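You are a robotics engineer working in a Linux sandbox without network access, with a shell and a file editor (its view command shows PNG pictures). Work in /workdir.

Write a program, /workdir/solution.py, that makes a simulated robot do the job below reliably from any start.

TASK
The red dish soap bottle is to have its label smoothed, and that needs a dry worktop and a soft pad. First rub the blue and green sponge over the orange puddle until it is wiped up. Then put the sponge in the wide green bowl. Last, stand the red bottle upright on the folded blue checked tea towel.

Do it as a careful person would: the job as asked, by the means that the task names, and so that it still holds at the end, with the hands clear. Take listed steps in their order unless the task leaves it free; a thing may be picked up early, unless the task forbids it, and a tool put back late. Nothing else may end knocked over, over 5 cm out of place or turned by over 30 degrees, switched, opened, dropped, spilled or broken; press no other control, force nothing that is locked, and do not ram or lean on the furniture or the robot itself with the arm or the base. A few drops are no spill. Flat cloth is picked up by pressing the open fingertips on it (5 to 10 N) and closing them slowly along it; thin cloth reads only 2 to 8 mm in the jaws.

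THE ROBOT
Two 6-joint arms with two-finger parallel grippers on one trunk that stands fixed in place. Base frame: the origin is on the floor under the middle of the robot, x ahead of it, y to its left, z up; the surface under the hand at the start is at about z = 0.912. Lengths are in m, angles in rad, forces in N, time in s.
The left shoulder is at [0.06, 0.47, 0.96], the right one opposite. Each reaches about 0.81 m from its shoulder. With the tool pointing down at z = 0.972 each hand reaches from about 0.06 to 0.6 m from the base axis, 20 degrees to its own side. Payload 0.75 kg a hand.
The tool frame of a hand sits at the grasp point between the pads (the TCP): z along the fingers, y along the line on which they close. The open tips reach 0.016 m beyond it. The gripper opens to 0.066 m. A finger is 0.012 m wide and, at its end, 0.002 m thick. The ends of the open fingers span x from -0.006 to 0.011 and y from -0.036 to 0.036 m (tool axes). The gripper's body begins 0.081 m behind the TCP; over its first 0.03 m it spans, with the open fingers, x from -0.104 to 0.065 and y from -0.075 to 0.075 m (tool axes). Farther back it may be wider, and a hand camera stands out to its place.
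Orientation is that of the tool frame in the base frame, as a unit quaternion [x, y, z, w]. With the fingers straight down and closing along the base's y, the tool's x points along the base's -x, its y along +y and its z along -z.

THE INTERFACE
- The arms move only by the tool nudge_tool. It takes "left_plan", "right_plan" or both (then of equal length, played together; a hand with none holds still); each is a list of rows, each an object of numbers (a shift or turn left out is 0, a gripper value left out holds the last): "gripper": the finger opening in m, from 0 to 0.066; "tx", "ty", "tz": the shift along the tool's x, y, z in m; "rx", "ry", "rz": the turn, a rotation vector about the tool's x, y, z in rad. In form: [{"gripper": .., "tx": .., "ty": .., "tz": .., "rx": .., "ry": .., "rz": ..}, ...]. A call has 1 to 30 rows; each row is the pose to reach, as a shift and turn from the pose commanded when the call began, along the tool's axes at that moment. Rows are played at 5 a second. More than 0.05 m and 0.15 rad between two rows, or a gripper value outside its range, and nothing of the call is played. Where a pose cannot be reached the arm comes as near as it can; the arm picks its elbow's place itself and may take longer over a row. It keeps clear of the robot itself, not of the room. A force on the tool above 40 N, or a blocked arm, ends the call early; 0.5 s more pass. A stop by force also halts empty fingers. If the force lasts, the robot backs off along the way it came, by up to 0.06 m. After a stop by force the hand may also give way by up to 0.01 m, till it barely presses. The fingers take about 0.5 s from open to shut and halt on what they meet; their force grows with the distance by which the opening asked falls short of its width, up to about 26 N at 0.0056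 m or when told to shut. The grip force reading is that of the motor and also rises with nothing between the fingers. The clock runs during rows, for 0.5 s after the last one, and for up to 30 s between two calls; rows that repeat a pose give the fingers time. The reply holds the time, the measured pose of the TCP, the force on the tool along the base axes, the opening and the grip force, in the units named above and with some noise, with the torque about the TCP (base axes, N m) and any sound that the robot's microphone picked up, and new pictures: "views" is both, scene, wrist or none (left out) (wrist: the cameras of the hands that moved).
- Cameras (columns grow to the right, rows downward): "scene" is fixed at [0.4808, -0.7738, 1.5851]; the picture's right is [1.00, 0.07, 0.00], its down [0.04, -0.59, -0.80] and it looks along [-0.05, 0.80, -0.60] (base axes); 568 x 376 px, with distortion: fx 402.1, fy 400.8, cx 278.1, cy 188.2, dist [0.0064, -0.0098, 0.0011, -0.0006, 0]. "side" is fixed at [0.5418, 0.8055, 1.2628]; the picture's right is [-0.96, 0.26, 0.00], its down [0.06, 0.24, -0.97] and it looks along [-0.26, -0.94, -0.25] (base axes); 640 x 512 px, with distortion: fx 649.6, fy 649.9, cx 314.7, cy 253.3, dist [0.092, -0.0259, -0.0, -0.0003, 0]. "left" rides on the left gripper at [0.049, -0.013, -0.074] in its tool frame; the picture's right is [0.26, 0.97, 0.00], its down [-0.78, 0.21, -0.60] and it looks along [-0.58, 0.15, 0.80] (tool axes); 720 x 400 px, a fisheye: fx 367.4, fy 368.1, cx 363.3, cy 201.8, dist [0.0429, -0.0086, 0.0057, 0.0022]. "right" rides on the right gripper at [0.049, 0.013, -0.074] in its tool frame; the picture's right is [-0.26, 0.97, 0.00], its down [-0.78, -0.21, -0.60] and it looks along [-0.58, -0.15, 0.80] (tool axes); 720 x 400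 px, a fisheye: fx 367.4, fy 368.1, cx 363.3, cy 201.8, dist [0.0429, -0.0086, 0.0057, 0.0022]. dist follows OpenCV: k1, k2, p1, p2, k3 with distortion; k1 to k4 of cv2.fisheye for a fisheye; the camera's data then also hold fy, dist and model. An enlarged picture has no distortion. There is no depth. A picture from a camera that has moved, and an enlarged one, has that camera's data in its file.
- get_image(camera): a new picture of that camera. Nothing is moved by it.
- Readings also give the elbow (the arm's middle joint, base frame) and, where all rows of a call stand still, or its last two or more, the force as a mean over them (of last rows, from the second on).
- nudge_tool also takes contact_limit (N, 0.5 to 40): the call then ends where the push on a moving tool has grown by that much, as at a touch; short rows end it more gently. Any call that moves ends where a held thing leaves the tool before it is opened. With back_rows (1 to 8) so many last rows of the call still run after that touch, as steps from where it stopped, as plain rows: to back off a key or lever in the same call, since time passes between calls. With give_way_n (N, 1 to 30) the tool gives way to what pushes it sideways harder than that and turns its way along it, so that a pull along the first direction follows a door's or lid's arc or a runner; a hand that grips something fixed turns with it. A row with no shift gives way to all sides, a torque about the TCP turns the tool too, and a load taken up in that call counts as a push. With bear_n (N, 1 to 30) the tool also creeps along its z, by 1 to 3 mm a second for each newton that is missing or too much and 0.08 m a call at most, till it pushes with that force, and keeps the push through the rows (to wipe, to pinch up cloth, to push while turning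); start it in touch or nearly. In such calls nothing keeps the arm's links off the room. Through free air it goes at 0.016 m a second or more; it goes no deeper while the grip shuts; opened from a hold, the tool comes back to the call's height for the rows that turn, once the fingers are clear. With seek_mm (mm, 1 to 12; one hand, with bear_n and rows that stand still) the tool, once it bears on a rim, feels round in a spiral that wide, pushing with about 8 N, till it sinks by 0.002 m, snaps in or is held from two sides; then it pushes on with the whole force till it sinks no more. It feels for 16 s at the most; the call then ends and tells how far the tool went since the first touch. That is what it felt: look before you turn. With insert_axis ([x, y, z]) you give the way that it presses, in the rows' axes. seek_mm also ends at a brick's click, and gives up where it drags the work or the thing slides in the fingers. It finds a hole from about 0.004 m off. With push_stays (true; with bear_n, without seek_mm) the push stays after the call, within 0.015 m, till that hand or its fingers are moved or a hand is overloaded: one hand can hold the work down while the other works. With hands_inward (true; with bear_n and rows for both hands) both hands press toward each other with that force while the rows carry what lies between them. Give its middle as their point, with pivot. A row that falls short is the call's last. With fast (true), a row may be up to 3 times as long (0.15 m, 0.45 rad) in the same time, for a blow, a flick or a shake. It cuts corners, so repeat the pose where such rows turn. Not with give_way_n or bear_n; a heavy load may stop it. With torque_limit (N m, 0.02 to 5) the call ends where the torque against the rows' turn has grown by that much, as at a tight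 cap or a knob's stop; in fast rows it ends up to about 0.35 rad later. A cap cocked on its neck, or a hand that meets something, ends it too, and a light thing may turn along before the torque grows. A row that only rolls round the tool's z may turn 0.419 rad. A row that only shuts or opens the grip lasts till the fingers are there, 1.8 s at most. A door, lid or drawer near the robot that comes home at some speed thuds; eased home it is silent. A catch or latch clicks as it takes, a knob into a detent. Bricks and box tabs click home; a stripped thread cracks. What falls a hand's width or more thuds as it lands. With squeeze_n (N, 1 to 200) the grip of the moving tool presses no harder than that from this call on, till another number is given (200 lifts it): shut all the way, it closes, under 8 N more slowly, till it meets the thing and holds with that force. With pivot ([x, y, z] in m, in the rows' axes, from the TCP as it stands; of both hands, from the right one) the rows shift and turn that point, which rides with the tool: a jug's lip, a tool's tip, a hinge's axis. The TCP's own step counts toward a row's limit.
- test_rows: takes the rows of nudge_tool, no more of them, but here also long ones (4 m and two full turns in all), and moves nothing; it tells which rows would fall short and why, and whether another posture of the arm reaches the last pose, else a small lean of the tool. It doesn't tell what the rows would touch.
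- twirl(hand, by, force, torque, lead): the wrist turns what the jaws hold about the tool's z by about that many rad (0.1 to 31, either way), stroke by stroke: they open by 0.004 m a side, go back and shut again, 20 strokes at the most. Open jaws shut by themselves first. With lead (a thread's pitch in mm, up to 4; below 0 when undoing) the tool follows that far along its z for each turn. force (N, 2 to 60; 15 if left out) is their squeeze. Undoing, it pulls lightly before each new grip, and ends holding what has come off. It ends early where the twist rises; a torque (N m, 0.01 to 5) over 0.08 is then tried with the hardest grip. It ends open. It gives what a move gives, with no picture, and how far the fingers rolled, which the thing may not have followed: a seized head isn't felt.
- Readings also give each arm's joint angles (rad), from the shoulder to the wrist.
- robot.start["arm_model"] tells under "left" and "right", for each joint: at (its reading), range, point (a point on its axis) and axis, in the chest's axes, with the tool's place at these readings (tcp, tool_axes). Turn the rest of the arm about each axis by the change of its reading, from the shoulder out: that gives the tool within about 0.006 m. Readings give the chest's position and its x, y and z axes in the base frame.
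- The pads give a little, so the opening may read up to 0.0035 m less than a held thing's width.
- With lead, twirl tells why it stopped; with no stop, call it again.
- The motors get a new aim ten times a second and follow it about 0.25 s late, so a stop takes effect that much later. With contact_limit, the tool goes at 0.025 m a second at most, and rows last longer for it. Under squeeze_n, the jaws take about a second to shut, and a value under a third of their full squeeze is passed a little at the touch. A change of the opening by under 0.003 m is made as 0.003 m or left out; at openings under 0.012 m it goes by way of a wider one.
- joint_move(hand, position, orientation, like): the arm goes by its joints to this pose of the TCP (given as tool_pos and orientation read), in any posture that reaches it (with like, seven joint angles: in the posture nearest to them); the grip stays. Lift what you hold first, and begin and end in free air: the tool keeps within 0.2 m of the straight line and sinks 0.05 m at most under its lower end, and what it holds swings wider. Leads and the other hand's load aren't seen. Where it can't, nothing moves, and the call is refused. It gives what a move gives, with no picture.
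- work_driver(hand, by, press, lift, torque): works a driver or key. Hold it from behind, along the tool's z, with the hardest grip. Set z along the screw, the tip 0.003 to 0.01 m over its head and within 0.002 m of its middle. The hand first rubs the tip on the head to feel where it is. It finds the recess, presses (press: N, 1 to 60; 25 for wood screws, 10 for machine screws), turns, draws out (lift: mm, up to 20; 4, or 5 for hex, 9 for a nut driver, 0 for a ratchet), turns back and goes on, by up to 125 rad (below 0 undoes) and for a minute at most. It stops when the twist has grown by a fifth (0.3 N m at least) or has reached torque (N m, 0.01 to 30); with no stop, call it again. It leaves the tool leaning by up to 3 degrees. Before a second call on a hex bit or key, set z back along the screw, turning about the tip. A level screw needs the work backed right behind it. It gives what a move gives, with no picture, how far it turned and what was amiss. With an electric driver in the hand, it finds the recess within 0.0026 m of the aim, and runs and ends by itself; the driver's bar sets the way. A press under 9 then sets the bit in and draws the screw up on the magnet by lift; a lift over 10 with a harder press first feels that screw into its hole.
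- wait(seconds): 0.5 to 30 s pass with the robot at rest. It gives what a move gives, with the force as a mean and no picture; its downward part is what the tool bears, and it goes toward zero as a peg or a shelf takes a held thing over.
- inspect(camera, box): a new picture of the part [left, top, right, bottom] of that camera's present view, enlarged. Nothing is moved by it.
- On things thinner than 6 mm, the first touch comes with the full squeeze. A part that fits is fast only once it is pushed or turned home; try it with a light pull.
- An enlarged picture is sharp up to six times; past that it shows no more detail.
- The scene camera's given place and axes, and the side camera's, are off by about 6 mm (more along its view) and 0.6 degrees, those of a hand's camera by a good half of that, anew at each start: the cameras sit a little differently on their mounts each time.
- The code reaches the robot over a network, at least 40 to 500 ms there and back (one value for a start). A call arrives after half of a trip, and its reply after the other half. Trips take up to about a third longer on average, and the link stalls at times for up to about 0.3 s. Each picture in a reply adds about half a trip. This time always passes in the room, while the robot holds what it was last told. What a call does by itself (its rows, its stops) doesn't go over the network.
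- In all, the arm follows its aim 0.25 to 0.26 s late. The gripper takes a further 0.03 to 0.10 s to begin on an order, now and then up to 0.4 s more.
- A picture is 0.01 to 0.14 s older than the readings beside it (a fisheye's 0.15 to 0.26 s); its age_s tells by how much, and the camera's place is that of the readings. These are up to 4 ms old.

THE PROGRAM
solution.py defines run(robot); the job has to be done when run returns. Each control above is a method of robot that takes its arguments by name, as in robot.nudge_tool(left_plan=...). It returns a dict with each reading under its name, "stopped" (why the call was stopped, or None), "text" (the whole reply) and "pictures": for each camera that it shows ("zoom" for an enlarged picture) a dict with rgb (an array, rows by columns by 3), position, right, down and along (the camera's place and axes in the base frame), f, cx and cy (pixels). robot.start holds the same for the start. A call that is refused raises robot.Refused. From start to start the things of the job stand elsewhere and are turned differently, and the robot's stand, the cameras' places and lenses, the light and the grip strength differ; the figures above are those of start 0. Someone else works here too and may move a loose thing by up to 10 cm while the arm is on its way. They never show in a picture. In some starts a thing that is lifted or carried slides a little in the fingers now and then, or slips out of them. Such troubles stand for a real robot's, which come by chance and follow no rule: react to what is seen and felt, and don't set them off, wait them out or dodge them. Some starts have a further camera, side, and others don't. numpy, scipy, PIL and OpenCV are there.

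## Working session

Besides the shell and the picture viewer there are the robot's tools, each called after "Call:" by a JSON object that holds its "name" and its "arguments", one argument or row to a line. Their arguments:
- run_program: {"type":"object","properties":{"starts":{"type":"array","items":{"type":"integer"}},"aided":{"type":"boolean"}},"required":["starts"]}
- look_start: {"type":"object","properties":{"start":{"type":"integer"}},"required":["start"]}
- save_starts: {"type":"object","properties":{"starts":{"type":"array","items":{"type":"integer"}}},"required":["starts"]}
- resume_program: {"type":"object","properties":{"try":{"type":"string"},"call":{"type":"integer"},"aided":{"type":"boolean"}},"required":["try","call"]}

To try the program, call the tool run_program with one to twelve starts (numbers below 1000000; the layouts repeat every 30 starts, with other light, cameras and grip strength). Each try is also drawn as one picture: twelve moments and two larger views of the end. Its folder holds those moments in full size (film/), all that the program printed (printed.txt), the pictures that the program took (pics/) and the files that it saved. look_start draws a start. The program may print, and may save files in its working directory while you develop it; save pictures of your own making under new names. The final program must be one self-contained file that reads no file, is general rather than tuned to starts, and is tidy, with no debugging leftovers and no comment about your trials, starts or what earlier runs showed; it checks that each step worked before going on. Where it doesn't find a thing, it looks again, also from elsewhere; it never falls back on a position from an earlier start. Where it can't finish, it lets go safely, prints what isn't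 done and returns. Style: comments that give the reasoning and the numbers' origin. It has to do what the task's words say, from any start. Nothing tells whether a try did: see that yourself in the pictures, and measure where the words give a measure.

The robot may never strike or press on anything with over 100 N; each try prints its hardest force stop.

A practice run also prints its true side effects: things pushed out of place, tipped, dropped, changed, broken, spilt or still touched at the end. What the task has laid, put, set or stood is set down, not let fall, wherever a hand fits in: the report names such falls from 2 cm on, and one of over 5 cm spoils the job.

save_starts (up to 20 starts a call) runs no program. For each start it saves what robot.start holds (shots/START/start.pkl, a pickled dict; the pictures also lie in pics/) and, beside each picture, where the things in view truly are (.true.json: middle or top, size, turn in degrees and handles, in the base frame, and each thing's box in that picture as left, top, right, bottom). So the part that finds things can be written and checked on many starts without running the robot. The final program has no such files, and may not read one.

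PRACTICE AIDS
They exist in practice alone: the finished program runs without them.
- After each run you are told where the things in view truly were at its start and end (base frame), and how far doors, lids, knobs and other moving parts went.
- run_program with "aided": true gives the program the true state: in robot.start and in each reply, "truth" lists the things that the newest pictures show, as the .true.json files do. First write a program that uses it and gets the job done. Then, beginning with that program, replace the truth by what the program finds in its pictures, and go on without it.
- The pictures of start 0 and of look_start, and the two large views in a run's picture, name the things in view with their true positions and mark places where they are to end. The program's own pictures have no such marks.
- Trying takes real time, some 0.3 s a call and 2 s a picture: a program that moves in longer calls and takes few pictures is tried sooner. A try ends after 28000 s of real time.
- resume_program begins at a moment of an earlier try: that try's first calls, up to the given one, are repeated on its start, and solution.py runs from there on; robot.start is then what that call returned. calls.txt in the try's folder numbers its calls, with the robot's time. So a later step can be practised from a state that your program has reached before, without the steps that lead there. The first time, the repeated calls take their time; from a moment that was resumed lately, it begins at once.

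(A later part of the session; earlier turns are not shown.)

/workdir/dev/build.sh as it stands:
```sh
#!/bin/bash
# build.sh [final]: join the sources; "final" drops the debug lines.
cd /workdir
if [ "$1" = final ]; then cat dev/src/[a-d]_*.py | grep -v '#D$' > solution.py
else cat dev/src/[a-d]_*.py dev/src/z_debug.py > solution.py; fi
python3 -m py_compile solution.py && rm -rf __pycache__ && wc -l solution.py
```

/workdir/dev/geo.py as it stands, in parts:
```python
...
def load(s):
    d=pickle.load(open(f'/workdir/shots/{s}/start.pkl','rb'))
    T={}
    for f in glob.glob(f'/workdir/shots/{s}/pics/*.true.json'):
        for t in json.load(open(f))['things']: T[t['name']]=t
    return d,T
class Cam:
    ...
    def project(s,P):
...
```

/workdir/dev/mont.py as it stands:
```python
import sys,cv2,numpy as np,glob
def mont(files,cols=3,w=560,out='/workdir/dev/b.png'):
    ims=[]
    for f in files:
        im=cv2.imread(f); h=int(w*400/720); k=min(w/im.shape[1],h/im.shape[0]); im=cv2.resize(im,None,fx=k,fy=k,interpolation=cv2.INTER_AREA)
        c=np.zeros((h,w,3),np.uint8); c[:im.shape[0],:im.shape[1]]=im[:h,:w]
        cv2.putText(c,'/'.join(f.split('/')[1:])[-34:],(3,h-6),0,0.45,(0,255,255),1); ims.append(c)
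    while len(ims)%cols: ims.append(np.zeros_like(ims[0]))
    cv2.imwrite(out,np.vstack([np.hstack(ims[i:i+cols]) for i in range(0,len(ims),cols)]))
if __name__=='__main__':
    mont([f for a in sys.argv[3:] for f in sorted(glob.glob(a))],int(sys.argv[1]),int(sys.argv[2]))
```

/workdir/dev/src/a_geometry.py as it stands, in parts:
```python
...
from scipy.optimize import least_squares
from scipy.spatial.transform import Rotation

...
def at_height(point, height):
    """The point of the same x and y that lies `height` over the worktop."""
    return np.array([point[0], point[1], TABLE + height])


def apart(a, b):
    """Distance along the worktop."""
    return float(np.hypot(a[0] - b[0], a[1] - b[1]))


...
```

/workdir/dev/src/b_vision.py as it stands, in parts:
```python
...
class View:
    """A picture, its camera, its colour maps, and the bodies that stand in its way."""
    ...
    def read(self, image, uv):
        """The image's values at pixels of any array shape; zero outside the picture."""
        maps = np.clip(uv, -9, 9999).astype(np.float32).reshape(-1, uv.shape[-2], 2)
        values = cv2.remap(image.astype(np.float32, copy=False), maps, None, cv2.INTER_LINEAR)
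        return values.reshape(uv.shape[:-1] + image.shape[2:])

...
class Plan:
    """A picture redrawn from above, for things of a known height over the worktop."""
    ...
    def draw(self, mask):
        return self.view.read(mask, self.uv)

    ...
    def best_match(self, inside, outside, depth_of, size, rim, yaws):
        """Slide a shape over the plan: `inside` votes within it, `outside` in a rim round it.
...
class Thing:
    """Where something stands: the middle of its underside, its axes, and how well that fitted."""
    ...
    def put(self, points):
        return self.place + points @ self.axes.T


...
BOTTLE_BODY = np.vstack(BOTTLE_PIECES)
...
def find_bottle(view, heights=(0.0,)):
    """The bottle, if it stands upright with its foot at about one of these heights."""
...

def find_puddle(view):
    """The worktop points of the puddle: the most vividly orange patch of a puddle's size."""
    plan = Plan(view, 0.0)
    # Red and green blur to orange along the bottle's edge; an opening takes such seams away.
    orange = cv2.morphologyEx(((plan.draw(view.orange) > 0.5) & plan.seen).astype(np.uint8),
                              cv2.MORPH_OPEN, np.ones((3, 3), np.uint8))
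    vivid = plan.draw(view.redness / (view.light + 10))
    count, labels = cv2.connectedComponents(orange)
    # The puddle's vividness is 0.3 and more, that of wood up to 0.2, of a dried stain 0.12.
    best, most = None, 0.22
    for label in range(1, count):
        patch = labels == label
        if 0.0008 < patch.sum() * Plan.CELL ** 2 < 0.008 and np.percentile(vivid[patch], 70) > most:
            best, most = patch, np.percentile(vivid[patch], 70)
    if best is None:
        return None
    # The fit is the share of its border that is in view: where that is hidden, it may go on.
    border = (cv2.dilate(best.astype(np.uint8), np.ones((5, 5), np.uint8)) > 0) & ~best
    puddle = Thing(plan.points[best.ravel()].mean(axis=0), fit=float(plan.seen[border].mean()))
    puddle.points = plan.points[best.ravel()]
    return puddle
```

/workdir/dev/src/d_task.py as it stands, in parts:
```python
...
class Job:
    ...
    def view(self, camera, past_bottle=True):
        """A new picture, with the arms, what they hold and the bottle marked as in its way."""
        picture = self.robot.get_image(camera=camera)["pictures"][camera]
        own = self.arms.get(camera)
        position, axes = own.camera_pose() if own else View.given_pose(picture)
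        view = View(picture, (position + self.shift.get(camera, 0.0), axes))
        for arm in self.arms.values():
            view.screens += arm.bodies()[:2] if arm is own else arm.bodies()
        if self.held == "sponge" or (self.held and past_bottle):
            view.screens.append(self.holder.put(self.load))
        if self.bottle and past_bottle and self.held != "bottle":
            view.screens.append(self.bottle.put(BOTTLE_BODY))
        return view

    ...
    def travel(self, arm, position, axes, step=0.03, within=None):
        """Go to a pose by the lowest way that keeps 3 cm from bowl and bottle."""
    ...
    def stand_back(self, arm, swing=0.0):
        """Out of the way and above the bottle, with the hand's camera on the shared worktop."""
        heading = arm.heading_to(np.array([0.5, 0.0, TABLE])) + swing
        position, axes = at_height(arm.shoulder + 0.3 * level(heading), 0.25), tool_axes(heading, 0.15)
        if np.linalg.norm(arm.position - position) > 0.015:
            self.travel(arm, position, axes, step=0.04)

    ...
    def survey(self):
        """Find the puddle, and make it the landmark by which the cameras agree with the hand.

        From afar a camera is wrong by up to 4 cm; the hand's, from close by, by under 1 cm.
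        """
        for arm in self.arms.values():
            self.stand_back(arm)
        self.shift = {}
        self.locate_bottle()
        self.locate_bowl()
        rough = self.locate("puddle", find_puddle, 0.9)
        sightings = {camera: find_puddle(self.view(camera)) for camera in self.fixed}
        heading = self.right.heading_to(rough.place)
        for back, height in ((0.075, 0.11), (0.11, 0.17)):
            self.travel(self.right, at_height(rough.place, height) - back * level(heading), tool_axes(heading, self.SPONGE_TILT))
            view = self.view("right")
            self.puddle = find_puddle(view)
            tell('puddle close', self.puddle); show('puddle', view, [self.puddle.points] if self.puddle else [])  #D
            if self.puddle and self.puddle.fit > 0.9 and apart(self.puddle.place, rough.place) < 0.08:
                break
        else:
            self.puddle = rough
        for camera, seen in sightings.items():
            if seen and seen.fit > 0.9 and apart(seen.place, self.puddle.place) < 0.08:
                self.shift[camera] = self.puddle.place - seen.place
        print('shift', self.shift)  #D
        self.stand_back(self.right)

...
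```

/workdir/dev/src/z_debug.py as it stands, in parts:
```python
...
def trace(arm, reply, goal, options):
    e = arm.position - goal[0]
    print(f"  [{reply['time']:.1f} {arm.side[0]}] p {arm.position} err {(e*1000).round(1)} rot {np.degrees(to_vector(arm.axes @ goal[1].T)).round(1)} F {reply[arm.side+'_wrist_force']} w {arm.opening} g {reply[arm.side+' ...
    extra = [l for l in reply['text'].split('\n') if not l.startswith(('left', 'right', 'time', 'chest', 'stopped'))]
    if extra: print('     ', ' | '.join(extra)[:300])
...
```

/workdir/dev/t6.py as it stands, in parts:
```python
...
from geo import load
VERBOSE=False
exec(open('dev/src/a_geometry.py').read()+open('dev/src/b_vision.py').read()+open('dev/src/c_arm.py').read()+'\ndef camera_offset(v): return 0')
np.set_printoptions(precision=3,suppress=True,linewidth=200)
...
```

Call:
{"name": "run_program", "arguments": {
  "starts": [0]
}}

```text
start 0: the program ran to its end; ended at 16 s after 16 calls; force stops 0; side effects: block sponge was laid on the spill, not wiped over it; picture: runs/006_start0/film.png
truly, at the start (base frame, m): block sponge middle [0.28, -0.316, 0.928]; pasta bowl middle [0.55, -0.2, 0.934], turned -90.0 degrees; dish soap squeeze bottle middle [0.483, 0.019, 1.024], turned -1.0 degrees; tea towel middle [0.418, 0.25, 0.915], its own corners [[0.293, 0.092, 0.913], [0.298, 0.093, 0.915], [0.297, 0.1, 0.916], [0.297, 0.105, 0.918]], 26% lying open; top left unit drawer middle [0.506, 0.17, 0.776], slid to 0.0 (shut 0.0, open 0.6)
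truly, at the end (base frame, m): block sponge middle [0.28, -0.316, 0.928]; pasta bowl middle [0.55, -0.2, 0.934], turned -90.0 degrees; dish soap squeeze bottle middle [0.483, 0.019, 1.024], turned -1.0 degrees; tea towel middle [0.418, 0.25, 0.915], its own corners [[0.293, 0.092, 0.913], [0.298, 0.093, 0.915], [0.297, 0.1, 0.916], [0.297, 0.105, 0.918]], 26% lying open; top left unit drawer middle [0.506, 0.17, 0.776], slid to 0.0 (shut 0.0, open 0.6); tumbler middle [0.39, -0.54, 0.958], turned -90.0 degrees
truly, parts that move: top left unit drawer slides from 0 (shut) to 600 (open) mm: 0 at the start, 0 to 0 on the way, 0 at the end
===== finding the puddle
  travel left route 1 gap 1.000 wanted 0.030
  [3.7 l] p [0.2643 0.2533 1.161 ] err [-0.7  2.3 -1. ] rot [0.3 0.2 0.3] F [7.3, -9.7, 10.7] w 0.0659 g 0.0 q [ 0.81 -0.25  1.5   0.    1.74  0.  ]  
  travel right route 1 gap 1.000 wanted 0.030
  [6.6 r] p [ 0.2647 -0.2521  1.16  ] err [-0.3 -1.1 -2. ] rot [-0.2  0.6 -0.3] F [8.0, 11.1, 11.3] w 0.0659 g 0.0 q [ 0.81 -0.24  1.5   0.    1.74  0.  ]  
bottle by scene [0.4797 0.0123 0.912 ] yaw -2.2 lean [0. 0.] fit 0.81
bowl by scene [ 0.5482 -0.2069  0.912 ] yaw 0.0 lean [0. 0.] fit 1.00
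puddle by scene [ 0.3473 -0.0557  0.912 ] yaw 0.0 lean [0. 0.] fit 1.00
  travel right route 1 gap 0.123 wanted 0.030
  [12.5 r] p [ 0.3045 -0.117   1.0259] err [-0.   0.4  3.9] rot [ 0.3 -0.4  0.2] F [2.1, 1.0, 8.2] w 0.0659 g 0.0 q [ 0.96 -0.06  1.84 -0.    0.87 -0.  ]  
puddle close [ 0.3496 -0.0421  0.912 ] yaw 0.0 lean [0. 0.] fit 1.00
shift {'scene': array([0.0023, 0.0137, 0.    ])}
  travel right route 1 gap 0.139 wanted 0.030
Setback: row 1 steps farther than a row can; nothing moved.
  travel right route 1 gap 0.139 wanted 0.030
Setback: row 1 steps farther than a row can; nothing moved.
  travel right route 1 gap 0.139 wanted 0.030
Setback: row 1 steps farther than a row can; nothing moved.
  travel right route 1 gap 0.139 wanted 0.030
Setback: row 1 steps farther than a row can; nothing moved.
  travel right route 1 gap 0.139 wanted 0.030
Setback: row 1 steps farther than a row can; nothing moved.
  travel right route 1 gap 0.139 wanted 0.030
Setback: row 1 steps farther than a row can; nothing moved.
  travel right route 1 gap 0.139 wanted 0.030
The hands couldn't be cleared: row 1 steps farther than a row can; nothing moved.
Not done (6 attempts failed): wiping up the puddle; putting the sponge in the bowl; standing the bottle on the towel.
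```

```bash
cd /workdir && cat > dev/t13.py <<'E'
import sys; sys.path.insert(0,'dev')
from geo import load
exec(''.join(open(f'dev/src/{n}.py').read() for n in ('a_geometry','b_vision','c_arm','z_debug')))
out=[]
for s in (17,1,5):
    d,T=load(s); v=View(d['pictures']['scene']); c=at_height(np.array(T['pasta bowl']['centre'])+[-.2,.15,0],0); u=v.project(c)[0].astype(int)
    im=v.rgb[:,:,::-1].copy(); m=im.copy(); m[v.orange]=(255,255,0)
    out.append(np.vstack([cv2.resize(x[max(0,u[1]-50):u[1]+50,u[0]-70:u[0]+70],(490,350)) for x in (im,m)]))
cv2.imwrite('dev/b.png',np.hstack(out))
E
python3 dev/t13.py
```

```text
(no output)
```

View /workdir/dev/b.png

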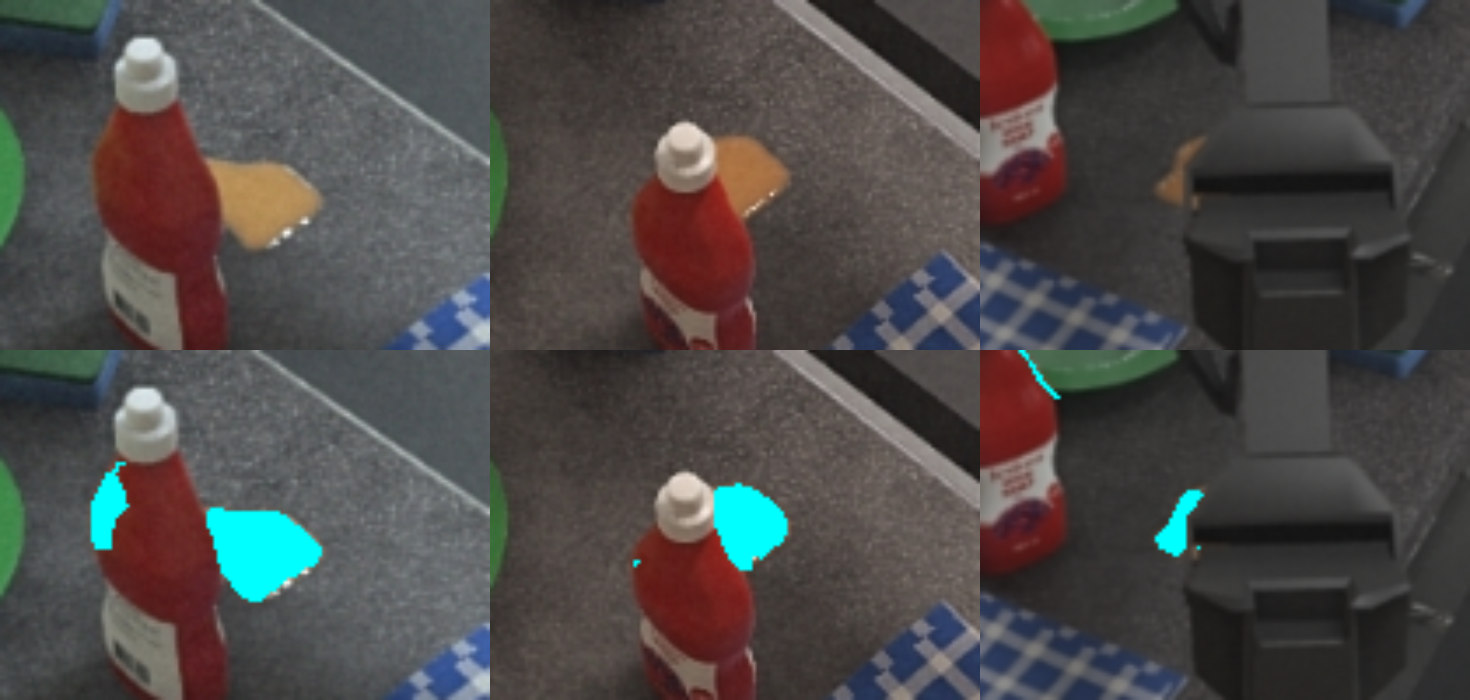

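```bash
cd /workdir && python3 - <<'E'
p='dev/src/b_vision.py'; s=open(p).read()
a=s.index('def find_puddle')
s=s[:a]+'''def find_puddle(view):
    """The puddle, with its worktop points: the most vividly orange patch of a puddle's size."""
    plan = Plan(view, 0.0)
    # Red and green blur to orange along the bottle's edge; an opening takes such seams away.
    orange = cv2.morphologyEx(((plan.draw(view.orange) > 0.5) & plan.seen).astype(np.uint8),
                              cv2.MORPH_OPEN, np.ones((3, 3), np.uint8))
    vivid = plan.draw(view.redness / (view.light + 10))
    count, labels = cv2.connectedComponents(orange)
    # The puddle's vividness is 0.3 to 0.5, that of wood up to 0.2, of a dried stain 0.12. Where
    # the bottle mirrors the bowl it looks orange too, but that is over 0.65.
    best, most = None, 0.22
    for label in range(1, count):
        patch = labels == label
        if 0.0008 < patch.sum() * Plan.CELL ** 2 < 0.008 and most < np.percentile(vivid[patch], 70) < 0.62:
            best, most = patch, np.percentile(vivid[patch], 70)
    print('vivid', most) if VERBOSE else 0  #D
    if best is None:
        return None
    # The fit is the share of its border that is in view: where that is hidden, it may go on.
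    border = (cv2.dilate(best.astype(np.uint8), np.ones((5, 5), np.uint8)) > 0) & ~best
    puddle = Thing(plan.points[best.ravel()].mean(axis=0), fit=float(plan.seen[border].mean()))
    puddle.points = plan.points[best.ravel()]
    return puddle


def puddle_offset(view, puddle):
    """From where a camera sees the puddle to where it is known to be, or None if it is hidden.

    The known shape is slid over the picture, so that a part of the puddle is enough.
    """
    plan = Plan(view, 0.0)
    orange = (plan.draw(view.orange) > 0.5) & plan.seen
    near = np.linalg.norm(plan.points - puddle.place, axis=1).reshape(plan.shape) < 0.1
    cells = KDTree(puddle.points[:, :2] - puddle.place[:2])
    score, place, _ = plan.best_match(near * (orange - 0.5 * (plan.seen & ~orange)), -1.0 * orange,
                                      lambda x, y: 0.75 * Plan.CELL - cells.query(np.stack([x, y], axis=-1))[0],
                                      2 * np.linalg.norm(cells.data, axis=1).max() + 0.01, 0.01, [0.0])
    print('puddle offset', score, puddle.place - place)  #D
    return puddle.place - place if score > 0.25 else None
'''
open(p,'w').write(s)
p='dev/src/a_geometry.py'; s=open(p).read()
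s=s.replace("from scipy.spatial.transform","from scipy.spatial import KDTree\nfrom scipy.spatial.transform")
open(p,'w').write(s)
p='dev/src/d_task.py'; s=open(p).read()
s=s.replace("self.travel(arm, position, axes, step=0.04)","self.travel(arm, position, axes)")
s=s.replace('''        sightings = {camera: find_puddle(self.view(camera)) for camera in self.fixed}
''','''        views = {camera: self.view(camera) for camera in self.fixed}
''')
s=s.replace('''        for camera, seen in sightings.items():
            if seen and seen.fit > 0.9 and apart(seen.place, self.puddle.place) < 0.08:
                self.shift[camera] = self.puddle.place - seen.place
        print('shift', self.shift)  #D
''','''        for camera, view in views.items():
            # The bottle may hide a part of the puddle: as this camera places it, errors and all.
            bottle = find_bottle(view)
            view.screens += [bottle.put(BOTTLE_BODY)] if bottle else []
            offset = puddle_offset(view, self.puddle)
            if offset is not None:
                self.shift[camera] = offset
        self.fixed.sort(key=lambda camera: camera not in self.shift)
''')
s=s.replace("views = {camera: self.view(camera) for camera in self.fixed}","views = {camera: self.view(camera, past_bottle=False) for camera in self.fixed}")
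s=s.replace('''        picture = self.robot.get_image(camera=camera)["pictures"][camera]
''','''        picture = self.robot.get_image(camera=camera)["pictures"][camera]
''')
open(p,'w').write(s)
E
sed 's/^VERBOSE=False/VERBOSE=True/' dev/t6.py > /tmp/t6v.py; for c in scene side right; do python3 /tmp/t6v.py $c | grep vivid | awk '{printf "%.2f ",$2}'; echo; done; dev/build.sh
```

```text
0.34 0.33 0.36 0.36 0.36 0.22 0.31 0.34 0.33 0.33 0.36 0.35 0.36 0.35 0.34 0.35 0.35 0.32 0.36 0.35 0.32 0.34 0.34 0.34 0.30 0.38 0.33 0.30 0.37 0.34 0.32 0.28 0.34 0.35 0.34 0.32 0.34 0.36 0.35 0.36 
0.22 0.28 0.28 0.28 0.25 0.28 0.27 0.31 0.34 0.33 0.26 0.29 0.31 0.26 0.26 0.26 0.30 0.30 0.30 0.30 0.23 0.22 0.31 0.27 0.30 0.27 0.32 0.31 0.30 0.29 0.23 0.32 0.31 0.34 0.22 0.33 0.33 0.30 0.22 0.27 
0.22 0.22 0.22 0.22 0.22 0.22 0.22 0.22 0.22 0.22 0.22 0.22 0.22 0.22 0.22 0.22 0.22 0.22 0.22 0.22 0.22 0.22 0.22 0.22 0.22 0.22 0.22 0.22 0.22 0.22 0.22 0.22 0.22 0.22 0.22 0.22 0.22 0.22 0.22 0.22 
1306 solution.py
```

Call:
{"name": "run_program", "arguments": {
  "starts": [0],
  "aided": true
}}

```text
start 0: the program ran to its end; ended at 275 s after 160 calls; force stops 1, the hardest at 40 N; side effects: block sponge is still touched; picture: runs/007_start0/film.png
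truly, at the start (base frame, m): block sponge middle [0.28, -0.316, 0.928]; pasta bowl middle [0.55, -0.2, 0.934], turned -90.0 degrees; dish soap squeeze bottle middle [0.483, 0.019, 1.024], turned -1.0 degrees; tea towel middle [0.418, 0.25, 0.915], its own corners [[0.293, 0.092, 0.913], [0.298, 0.093, 0.915], [0.297, 0.1, 0.916], [0.297, 0.105, 0.918]], 26% lying open; top left unit drawer middle [0.506, 0.17, 0.776], slid to 0.0 (shut 0.0, open 0.6)
truly, at the end (base frame, m): block sponge middle [0.263, -0.257, 1.155]; pasta bowl middle [0.55, -0.2, 0.934], turned -90.0 degrees; dish soap squeeze bottle middle [0.417, 0.254, 1.027], turned 17.0 degrees; tea towel middle [0.418, 0.25, 0.915], its own corners [[0.293, 0.092, 0.913], [0.298, 0.093, 0.915], [0.297, 0.1, 0.916], [0.297, 0.105, 0.918]], 26% lying open; tumbler middle [0.39, -0.54, 0.958], turned -90.0 degrees
truly, parts that move: top left unit drawer slides from 0 (shut) to 600 (open) mm: 0 at the start, 0 to 0 on the way, 0 at the end; second left unit drawer slides from 0 (shut) to 600 (open) mm: 0 at the start, 0 to 0 on the way, 0 at the end; dial turns from 0 (shut) to 355 (open) degrees: 0 at the start, 0 to 0 on the way, 0 at the end
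1.5 -0.1] F [19.6, -20.2, 3.6] w 0.0272 g 26.1 q [ 0.8   0.34  1.16  0.04  0.72 -0.01]  
      stops so far: 1, the hardest at 40 N
  [250.2 l] p [0.4855 0.0313 1.1453] err [0.9 0.  2.5] rot [-0.3 -0.3  0.3] F [4.6, -3.4, -12.5] w 0.0272 g 26.4 q [ 0.79  0.31  1.15  0.03  0.72 -0.01]  
      stops so far: 1, the hardest at 40 N
  [252.3 l] p [0.4705 0.0781 1.1429] err [-0.7  1.4  0.1] rot [ 0.1  0.2 -0.3] F [17.5, -16.3, 2.2] w 0.0272 g 26.0 q [ 0.75  0.16  1.37  0.05  0.67 -0.04]  
      stops so far: 1, the hardest at 40 N
  [254.7 l] p [0.4516 0.1373 1.1452] err [-1.9  0.8  2.4] rot [-0.5 -0.1 -0. ] F [14.2, -12.7, 1.7] w 0.0272 g 26.3 q [ 0.7  -0.03  1.61  0.04  0.61 -0.02]  
      stops so far: 1, the hardest at 40 N
  [257.0 l] p [0.4354 0.1971 1.1443] err [-0.3  0.9  1.5] rot [-0.6 -0.1 -0. ] F [13.7, -11.7, 1.2] w 0.0272 g 26.3 q [ 0.61 -0.19  1.79  0.06  0.59 -0.04]  
      stops so far: 1, the hardest at 40 N
  [259.2 l] p [0.4177 0.2564 1.1437] err [-0.3  0.4  0.9] rot [-0.4 -0.5 -0.1] F [14.1, -8.1, -1.7] w 0.0272 g 26.3 q [ 0.52 -0.35  1.94  0.06  0.59 -0.04]  
      stops so far: 1, the hardest at 40 N
towel by scene [0.418 0.248 0.912] yaw 84.0 lean [0. 0.] fit 0.66
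  [261.9 l] p [0.417  0.2581 1.1234] err [-0.7  1.7  0.6] rot [-0.1  0.4  0.4] F [3.2, -1.4, 2.1] w 0.0272 g 26.3 q [ 0.52 -0.35  2.    0.05  0.53 -0.03]  
      stops so far: 1, the hardest at 40 N
  [264.8 l] p [0.418  0.2575 1.1138] err [ 1.  -0.6 -9.6] rot [-0.6 -1.2  0.1] F [5.3, -3.1, 7.6] w 0.0272 g 26.3 q [ 0.52 -0.35  2.05  0.06  0.46 -0.04]  {'bear_n': 5}
      stops so far: 1, the hardest at 40 N
  [267.7 l] p [0.4182 0.2577 1.1137] err [ 0.2  0.2 -0.1] rot [-0.  -0.1 -0. ] F [3.3, -0.3, 2.1] w 0.0659 g 0.0 q [ 0.52 -0.35  2.05  0.06  0.46 -0.04]  {'squeeze_n': 200}
      stops so far: 1, the hardest at 40 N
  [270.2 l] p [0.3725 0.2855 1.1653] err [-1.5  0.4  4.7] rot [-0.3 -0.6 -0.2] F [4.0, -4.0, -7.1] w 0.0659 g 0.0 q [ 0.51 -0.54  2.03  0.06  0.66 -0.04]  
      stops so far: 1, the hardest at 40 N
  travel left route 1 gap 0.042 wanted 0.030
  [273.3 l] p [0.2649 0.25   1.1625] err [-0.1 -1.   0.5] rot [-0.2 -0.3 -0.1] F [-6.3, 7.9, -11.3] w 0.0659 g 0.1 q [ 0.82 -0.25  1.5  -0.    1.74  0.  ]  
      stops so far: 1, the hardest at 40 N
bottle by scene [0.4153 0.2652 0.912 ] yaw 10.7 lean [0. 0.] fit 0.86
towel by scene [0.422 0.248 0.912] yaw 84.0 lean [0. 0.] fit 0.61
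Done: the puddle is wiped up, the sponge is in the bowl, and the bottle stands on the towel.
```

```bash
cd /workdir && sed -i "s/'chest', 'stopped'))/'chest', 'stopped', 'stops so'))/" dev/src/z_debug.py && cat > dev/log.sh <<'E'
#!/bin/bash
# log.sh RUNNUMBER [from-pattern] [to-pattern]: compact log
f=$(ls -d /workdir/runs/$1_*)/printed.txt
grep -v 'stops so far' $f | sed -n "/${2:-.}/,/${3:-NEVERMATCH}/p" | sed -E 's/ +/ /g; s/\[ /[/g; s/ \]/]/g; s/ rot \[[^]]*\]//; s/ q \[[^]]*\]//; s/; the commanded pose is now the measured one//' | cut -c1-${W:-200}
E
chmod +x dev/log.sh; dev/log.sh 007 '===== wiping' '===== standing'
```

```text
===== wiping up the puddle
bottle by scene [0.4835 0.0264 0.912] yaw -3.1 lean [0. 0.] fit 0.80
bowl by scene [0.5521 -0.1927 0.912] yaw 0.0 lean [0. 0.] fit 1.00
sponge by scene [0.2804 -0.3077 0.912] yaw 74.5 lean [0. 0.] fit 1.00
grasp [0. 28. 0.] 0.0 0.22170622700177137
 travel right route 1 gap 0.217 wanted 0.030
 [20.9 r] p [0.2565 -0.3897 1.0471] err [-1.8 -2.3 2.1] F [12.5, 1.8, 5.3] w 0.0659 g 0.0 
sponge first [0.2837 -0.3111 0.9248] yaw 73.9 lean [2.4 -1.3] fit 1.00
grasp [0. 28. 0.] 0.0 0.22624423518010006
 [23.7 r] p [0.2662 -0.3605 1.0139] err [-2.1 0.6 -1.8] F [0.2, -2.3, 6.6] w 0.0659 g 0.0 
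sponge 0.075 miss [0.9 -2. -1.1] [0.2827 -0.3123 0.9234] yaw 73.7 lean [2.4 -0.9] fit 1.00
 [26.3 r] p [0.2741 -0.3417 0.9929] err [0.2 -0.3 1.4] F [-0.4, -3.0, 7.7] w 0.0659 g 0.1 
sponge 0.048 miss [2. 0.8 2.2] [0.2819 -0.3131 0.9218] yaw 73.5 lean [2.3 -0.8] fit 1.00
 [28.6 r] p [0.2759 -0.3311 0.9783] err [-0.5 0.1 0.2] F [0.3, -2.1, 8.1] w 0.0659 g 0.1 
sponge 0.034 miss [1.1 -0.2 0.1] [0.2814 -0.3139 0.9213] yaw 73.2 lean [2.3 -0.8] fit 1.00
 [31.5 r] p [0.2818 -0.3158 0.9477] err [0.8 -0.8 -0.6] F [0.5, -2.4, 8.4] w 0.0659 g 0.0 
sponge in [0.2813 -0.315 0.9196] yaw 73.1 lean [2.3 -0.6] fit 0.97
 [34.0 r] p [0.282 -0.3146 0.9479] err [0.2 1.2 0.2] F [-2.5, 0.6, -1.8] w 0.0432 g 5.6 stopped in row 2 (right hand): the held thing left the tool 
 [35.9 r] p [0.2828 -0.3152 0.9642] err [0.8 -0.6 -1.7] F [2.9, 0.9, -11.9] w 0.0429 g 4.8 
bottle by scene [0.4835 0.0264 0.912] yaw 2.9 lean [0. 0.] fit 0.79
bowl by scene [0.552 -0.1928 0.912] yaw 0.0 lean [0. 0.] fit 1.00
lanes 55.902178097409376 0.0 107 0.025859238555596575
 travel right route 1 gap 0.057 wanted 0.030
 [40.9 r] p [0.3543 -0.1089 0.9647] err [-0. 0.1 -1.2] F [-8.2, -12.6, -3.5] w 0.0429 g 4.8 
 [43.8 r] p [0.3565 -0.1055 0.9511] err [2.2 3.4 -13.6] F [1.6, 1.5, 7.6] w 0.0429 g 5.0 {'bear_n': 3}
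 [50.4 r] p [0.362 -0.0234 0.9359] err [-3.5 -5.2 -15.2] F [8.5, 11.8, 5.8] w 0.0435 g 5.9 stopped in row 27 (right hand): the force on the tool passed its limit at 40 N (the readings are from after t
Setback: the right arm was stopped (stopped in row 27 (right hand): the force on the tool passed its limit at 40 N (the readings are from after the stop)).
 [53.3 r] p [0.3623 -0.0231 0.9349] err [0.3 0.3 -1.] F [5.1, 8.5, 10.3] w 0.0435 g 6.9 {'bear_n': 4}
 [55.4 r] p [0.3668 -0.0264 0.9356] err [4.5 -3.3 0.7] F [7.1, 5.0, 8.9] w 0.065 g 0.0 {'squeeze_n': 200}
 [57.9 r] p [0.3435 -0.0515 0.9825] err [-5. 1.2 -15.3] F [11.5, 15.2, -1.7] w 0.0659 g 0.0 
 travel right route 1 gap 0.100 wanted 0.030
 [61.1 r] p [0.2645 -0.2541 1.1652] err [-0.5 -3.1 3.2] F [1.5, 1.6, -9.1] w 0.0659 g 0.2 
bottle by scene [0.4835 0.0265 0.912] yaw -4.1 lean [0. 0.] fit 0.81
bowl by scene [0.5521 -0.1927 0.912] yaw 0.0 lean [0. 0.] fit 1.00
sponge by scene [0.3584 -0.0209 0.912] yaw 52.8 lean [0. 0.] fit 1.00
grasp [0. 28. 0.] 0.0 0.00196624561607977
 travel right route 1 gap 0.135 wanted 0.030
 [66.1 r] p [0.3062 -0.0891 1.0458] err [-2.2 -2.3 0.8] F [-0.3, -0.8, 6.0] w 0.0659 g 0.0 
sponge first [0.3522 -0.0289 0.9201] yaw 52.3 lean [1.4 0.6] fit 1.00
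grasp [0. 28. 0.] 0.0 0.0026088205343715036
 [68.9 r] p [0.3228 -0.0691 1.0122] err [-1. 0.3 -0.4] F [-1.4, -0.2, 5.7] w 0.0659 g 0.0 
sponge 0.075 miss [-0.5 -3.1 0.2] [0.3539 -0.0301 0.9196] yaw 51.9 lean [1.6 0.8] fit 1.00
 [71.4 r] p [0.3392 -0.0523 0.9892] err [1.2 1.3 0.6] F [-9.7, -12.7, -2.0] w 0.0659 g 0.0 
sponge 0.048 miss [1.6 -1.1 0.] [0.3548 -0.0306 0.9193] yaw 52.0 lean [1.6 1.] fit 1.00
 [73.7 r] p [0.346 -0.0449 0.9764] err [0.4 0.3 0.3] F [-10.5, -13.9, -2.8] w 0.0659 g 0.1 
sponge 0.034 miss [0.5 -0.6 0.4] [0.3553 -0.0307 0.919] yaw 51.9 lean [1.7 1.2] fit 0.99
 [76.6 r] p [0.3573 -0.0325 0.9497] err [1.4 -1. 3.7] F [-8.9, -13.4, 1.5] w 0.0659 g 0.1 
sponge in [0.3573 -0.0275 0.9235] yaw 54.9 lean [5.6 11.3] fit 0.62
 [79.1 r] p [0.3599 -0.0318 0.9511] err [2.6 0.7 1.4] F [1.8, 0.9, 1.6] w 0.041 g 5.2 stopped in row 1 (right hand): the held thing left the tool 
 [80.7 r] p [0.3602 -0.0314 0.9538] err [0.3 0.4 -15.3] F [0.4, 0.8, 1.9] w 0.0406 g 5.3 stopped in row 2 (right hand): the held thing left the tool 
 [82.6 r] p [0.3602 -0.0312 0.9625] err [0.3 0.6 -6.6] F [-0.1, -0.1, -8.2] w 0.0426 g 3.0 
 [84.1 r] p [0.3597 -0.0318 0.9678] err [-0.2 0. -1.3] F [1.1, -0.2, -10.0] w 0.0426 g 2.3 
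bottle by scene [0.4837 0.0265 0.912] yaw 9.5 lean [0. 0.] fit 0.82
bowl by scene [0.5521 -0.1927 0.912] yaw 0.0 lean [0. 0.] fit 1.00
lanes 55.902178097409376 0.0 107 0.031782407076932445
 travel right route 1 gap 0.053 wanted 0.030
 [87.4 r] p [0.3556 -0.0769 0.9693] err [1.3 32.1 0.2] F [1.9, 0.1, 1.9] w 0.0419 g 0.9 stopped in row 3 (right hand): the held thing left the tool 
Setback: the sponge slipped out of the fingers.
 [89.5 r] p [0.3557 -0.077 0.9693] err [0.1 -0.1 0.] F [2.1, 0.5, 0.9] w 0.0659 g 0.1 {'squeeze_n': 200}
 [92.0 r] p [0.3392 -0.0988 1.0274] err [0.1 1.7 -5.7] F [-0.9, 2.1, -9.3] w 0.0659 g 0.0 
 travel right route 1 gap 0.113 wanted 0.030
 [95.1 r] p [0.2643 -0.2519 1.1666] err [-0.7 -0.9 4.6] F [3.3, 2.8, -6.8] w 0.0659 g 0.1 
bottle by scene [0.4836 0.0265 0.912] yaw -3.0 lean [0. 0.] fit 0.79
bowl by scene [0.5521 -0.1928 0.912] yaw 0.0 lean [0. 0.] fit 1.00
sponge by scene [0.3555 -0.06 0.912] yaw 60.9 lean [0. 0.] fit 1.00
grasp [0. 28. 0.] 0.0 0.006704574953647511
 travel right route 1 gap 0.121 wanted 0.030
 [99.8 r] p [0.313 -0.1358 1.0439] err [-2.2 -3.5 -1.1] F [1.2, 1.1, 6.9] w 0.0659 g 0.1 
sponge first [0.3506 -0.0678 0.9215] yaw 60.2 lean [1.9 0.7] fit 1.00
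grasp [0. 28. 0.] 0.0 0.005595253336328129
 [102.6 r] p [0.3266 -0.1132 1.012] err [-1.2 -0.6 -1.6] F [-2.6, -1.1, 4.7] w 0.0659 g 0.1 
sponge 0.075 miss [-1.3 -2.7 -0.7] [0.3519 -0.0687 0.9212] yaw 60.1 lean [2.2 0.9] fit 1.00
 [105.0 r] p [0.3409 -0.0937 0.9914] err [1.5 1.3 1.5] F [-9.3, -11.5, -2.5] w 0.0659 g 0.0 
sponge 0.048 miss [2.6 -0.4 1.2] [0.3529 -0.0693 0.9203] yaw 60.0 lean [1.9 0.9] fit 1.00
 [107.4 r] p [0.3457 -0.086 0.9774] err [0.2 -0.4 0.5] F [-8.5, -12.9, -1.1] w 0.0659 g 0.0 
sponge 0.034 miss [0.2 -0.4 0.7] [0.3537 -0.0698 0.9201] yaw 59.9 lean [2. 0.8] fit 0.99
 [110.2 r] p [0.3562 -0.071 0.9497] err [2.2 -0.3 2.6] F [-8.7, -13.1, 2.3] w 0.0659 g 0.6 
sponge in [0.3552 -0.0656 0.9202] yaw 63.1 lean [7.6 7.6] fit 0.49
 [113.0 r] p [0.3569 -0.0697 0.9507] err [0.7 1.3 1.] F [-1.5, -2.5, 0.0] w 0.0419 g 5.8 stopped in row 2 (right hand): the held thing left the tool 
 [114.9 r] p [0.3571 -0.0687 0.9615] err [0.2 1. -7.2] F [0.4, 0.0, -8.9] w 0.0413 g 4.3 
 [116.3 r] p [0.3578 -0.0698 0.9695] err [0.9 -0.1 0.8] F [3.7, 2.7, -8.5] w 0.0413 g 4.1 
bottle by scene [0.4837 0.0264 0.912] yaw -3.2 lean [0. 0.] fit 0.78
bowl by scene [0.552 -0.1928 0.912] yaw 0.0 lean [0. 0.] fit 1.00
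lanes 55.902178097409376 0.0 107 0.031782407076932445
 travel right route 1 gap 0.058 wanted 0.030
 [119.5 r] p [0.3523 -0.1094 0.9684] err [-2. -0.4 -0.3] F [11.3, 14.9, 0.4] w 0.0413 g 4.8 
 [122.4 r] p [0.3531 -0.1099 0.9592] err [0.8 -0.5 -9.2] F [3.9, 4.3, 6.8] w 0.0413 g 4.3 {'bear_n': 3}
 [125.3 r] p [0.3529 -0.1099 0.9549] err [-0.2 0. -4.3] F [0.7, 2.2, 9.0] w 0.0416 g 5.0 {'bear_n': 3}
 [131.7 r] p [0.369 -0.0173 0.9412] err [3.5 0.9 -13.7] F [-10.1, -17.1, 8.4] w 0.0419 g 5.2 {'bear_n': 3}
 [139.1 r] p [0.3541 -0.0316 0.9366] err [-6.6 7.1 -4.6] F [7.6, 18.7, 9.2] w 0.0419 g 5.3 {'bear_n': 3}
 [146.7 r] p [0.3832 -0.0678 0.9349] err [9.5 -11.2 -1.7] F [9.0, 3.3, 13.9] w 0.0429 g 6.1 {'bear_n': 3}
 [149.4 r] p [0.3701 -0.0517 0.9362] err [44.8 -75.4 1.3] F [4.0, 7.7, 5.1] w 0.0432 g 5.5 stopped in row 4 (right hand): the held thing left the tool {'bear_n': 3}
 [154.9 r] p [0.3923 -0.026 0.9366] err [67. -49.7 1.7] F [7.6, 14.4, 5.9] w 0.0442 g 5.2 stopped in row 24 (right hand): the held thing left the tool {'bear_n': 3}
 [157.2 r] p [0.3423 0.0157 0.9401] err [17. -8. 5.2] F [-2.1, -17.4, 7.9] w 0.0435 g 6.2 {'bear_n': 3}
 [160.2 r] p [0.3321 0.0173 0.9569] err [-10.2 1.6 -11.8] F [-5.7, -12.2, -5.2] w 0.0426 g 4.1 
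 [161.9 r] p [0.3387 0.0176 0.9637] err [-3.6 1.9 -5.] F [-5.4, -8.1, -6.2] w 0.0426 g 3.6 
 [163.4 r] p [0.3424 0.0141 0.9602] err [0.1 -1.6 -8.5] F [9.2, 17.2, 1.5] w 0.0426 g 3.9 
 travel right route 1 gap 0.060 wanted 0.030
 [166.5 r] p [0.2776 -0.1494 0.969] err [0.7 0.2 0.3] F [8.0, 14.6, 0.7] w 0.0426 g 4.3 
dirt scene 1.0 0
dirt side 1.0 0
dirt left 0.06384976525821597 0
===== putting the sponge in the bowl
bowl by scene [0.552 -0.1927 0.912] yaw 0.0 lean [0. 0.] fit 1.00
bottle by scene [0.4835 0.0263 0.912] yaw 1.7 lean [0. 0.] fit 0.79
 travel right route 1 gap 0.025 wanted 0.022
 [172.7 r] p [0.3872 -0.2829 0.9716] err [-0.2 2.6 2.9] F [-12.0, -4.6, -3.8] w 0.0426 g 4.3 
bowl by scene [0.5523 -0.1927 0.912] yaw 0.0 lean [0. 0.] fit 1.00
 [175.2 r] p [0.3879 -0.2851 1.0074] err [0.5 0.4 -3.3] F [2.1, 0.5, -10.4] w 0.0426 g 3.9 
 [179.0 r] p [0.5338 -0.2023 1.0133] err [-0.8 0.2 2.6] F [-17.5, -10.6, -5.7] w 0.0426 g 4.3 
bowl by scene [0.5528 -0.1934 0.912] yaw 0.0 lean [0. 0.] fit 1.00
 [181.7 r] p [0.5529 -0.195 0.9706] err [0.1 -1.6 -0.1] F [-17.1, -8.4, -2.0] w 0.0426 g 4.3 
 [184.5 r] p [0.5566 -0.1935 0.9642] err [3.7 1.5 -6.4] F [1.5, 1.7, 7.4] w 0.0426 g 4.5 {'bear_n': 2}
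 [187.4 r] p [0.5565 -0.1934 0.962] err [-0.1 0.1 -2.2] F [2.3, 0.7, 7.3] w 0.0426 g 4.0 {'bear_n': 2}
 [190.4 r] p [0.5568 -0.1942 0.9622] err [0.3 -0.8 0.2] F [-3.1, -1.5, -0.8] w 0.0659 g 0.9 {'squeeze_n': 200}
 [192.9 r] p [0.5295 -0.2089 1.0069] err [-0.8 -0.2 -18.5] F [-0.1, 0.3, -9.2] w 0.0659 g 1.0 
bowl by scene [0.5531 -0.1934 0.912] yaw 0.0 lean [0. 0.] fit 1.00
blue in bowl right 0.0030706679
 travel right route 1 gap 0.046 wanted 0.029
 [197.6 r] p [0.2618 -0.2518 1.166] err [-3.2 -0.8 4.] F [1.8, 1.1, -10.3] w 0.0659 g 0.7 
===== standing the bottle on the towel
```

```bash
cd /workdir && ls runs/007_start0 | tr '\n' ' '; ls runs/007_start0/pics | grep -E '(right|left).png' | tr '\n' ' '
```

```text
calls.txt dbg_01_puddle.jpg dbg_02_sponge.jpg dbg_03_sponge.jpg dbg_04_sponge.jpg dbg_05_sponge.jpg dbg_06_sponge.jpg dbg_07_sponge.jpg dbg_08_sponge.jpg dbg_09_sponge.jpg dbg_10_sponge.jpg dbg_11_sponge.jpg dbg_12_sponge.jpg dbg_13_sponge.jpg dbg_14_sponge.jpg dbg_15_sponge.jpg dbg_16_sponge.jpg dbg_17_dirt.jpg dbg_18_dirt.jpg dbg_19_dirt.jpg dbg_20_inbowl.jpg dbg_21_bottle.jpg dbg_22_bottle.jpg dbg_23_bottle.jpg dbg_24_bottle.jpg dbg_25_bottle.jpg dbg_26_bottle.jpg dbg_27_bottle.jpg dbg_28_bottle.jpg film film.png pics printed.txt solution.py 000_left.png 000_right.png 010_right.png 017_right.png 020_right.png 022_right.png 024_right.png 027_right.png 047_right.png 050_right.png 052_right.png 054_right.png 057_right.png 074_right.png 077_right.png 079_right.png 081_right.png 084_right.png 096_left.png 098_right.png 101_left.png 102_right.png 105_left.png 106_right.png 111_left.png 112_right.png 120_left.png 135_right.png 142_left.png 144_left.png 146_left.png 149_left.png 161_left.png 163_left.png 165_left.png 167_left.png 
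```

```bash
cd /workdir && R=runs/007_start0; python3 dev/mont.py 3 560 $R/dbg_01* $R/dbg_06* $R/dbg_10* $R/dbg_11* $R/pics/098_right.png $R/pics/112_right.png $R/pics/096_left.png $R/pics/105_left.png $R/dbg_19* $R/dbg_17* $R/dbg_18* $R/dbg_20*
```

```text
(no output)
```

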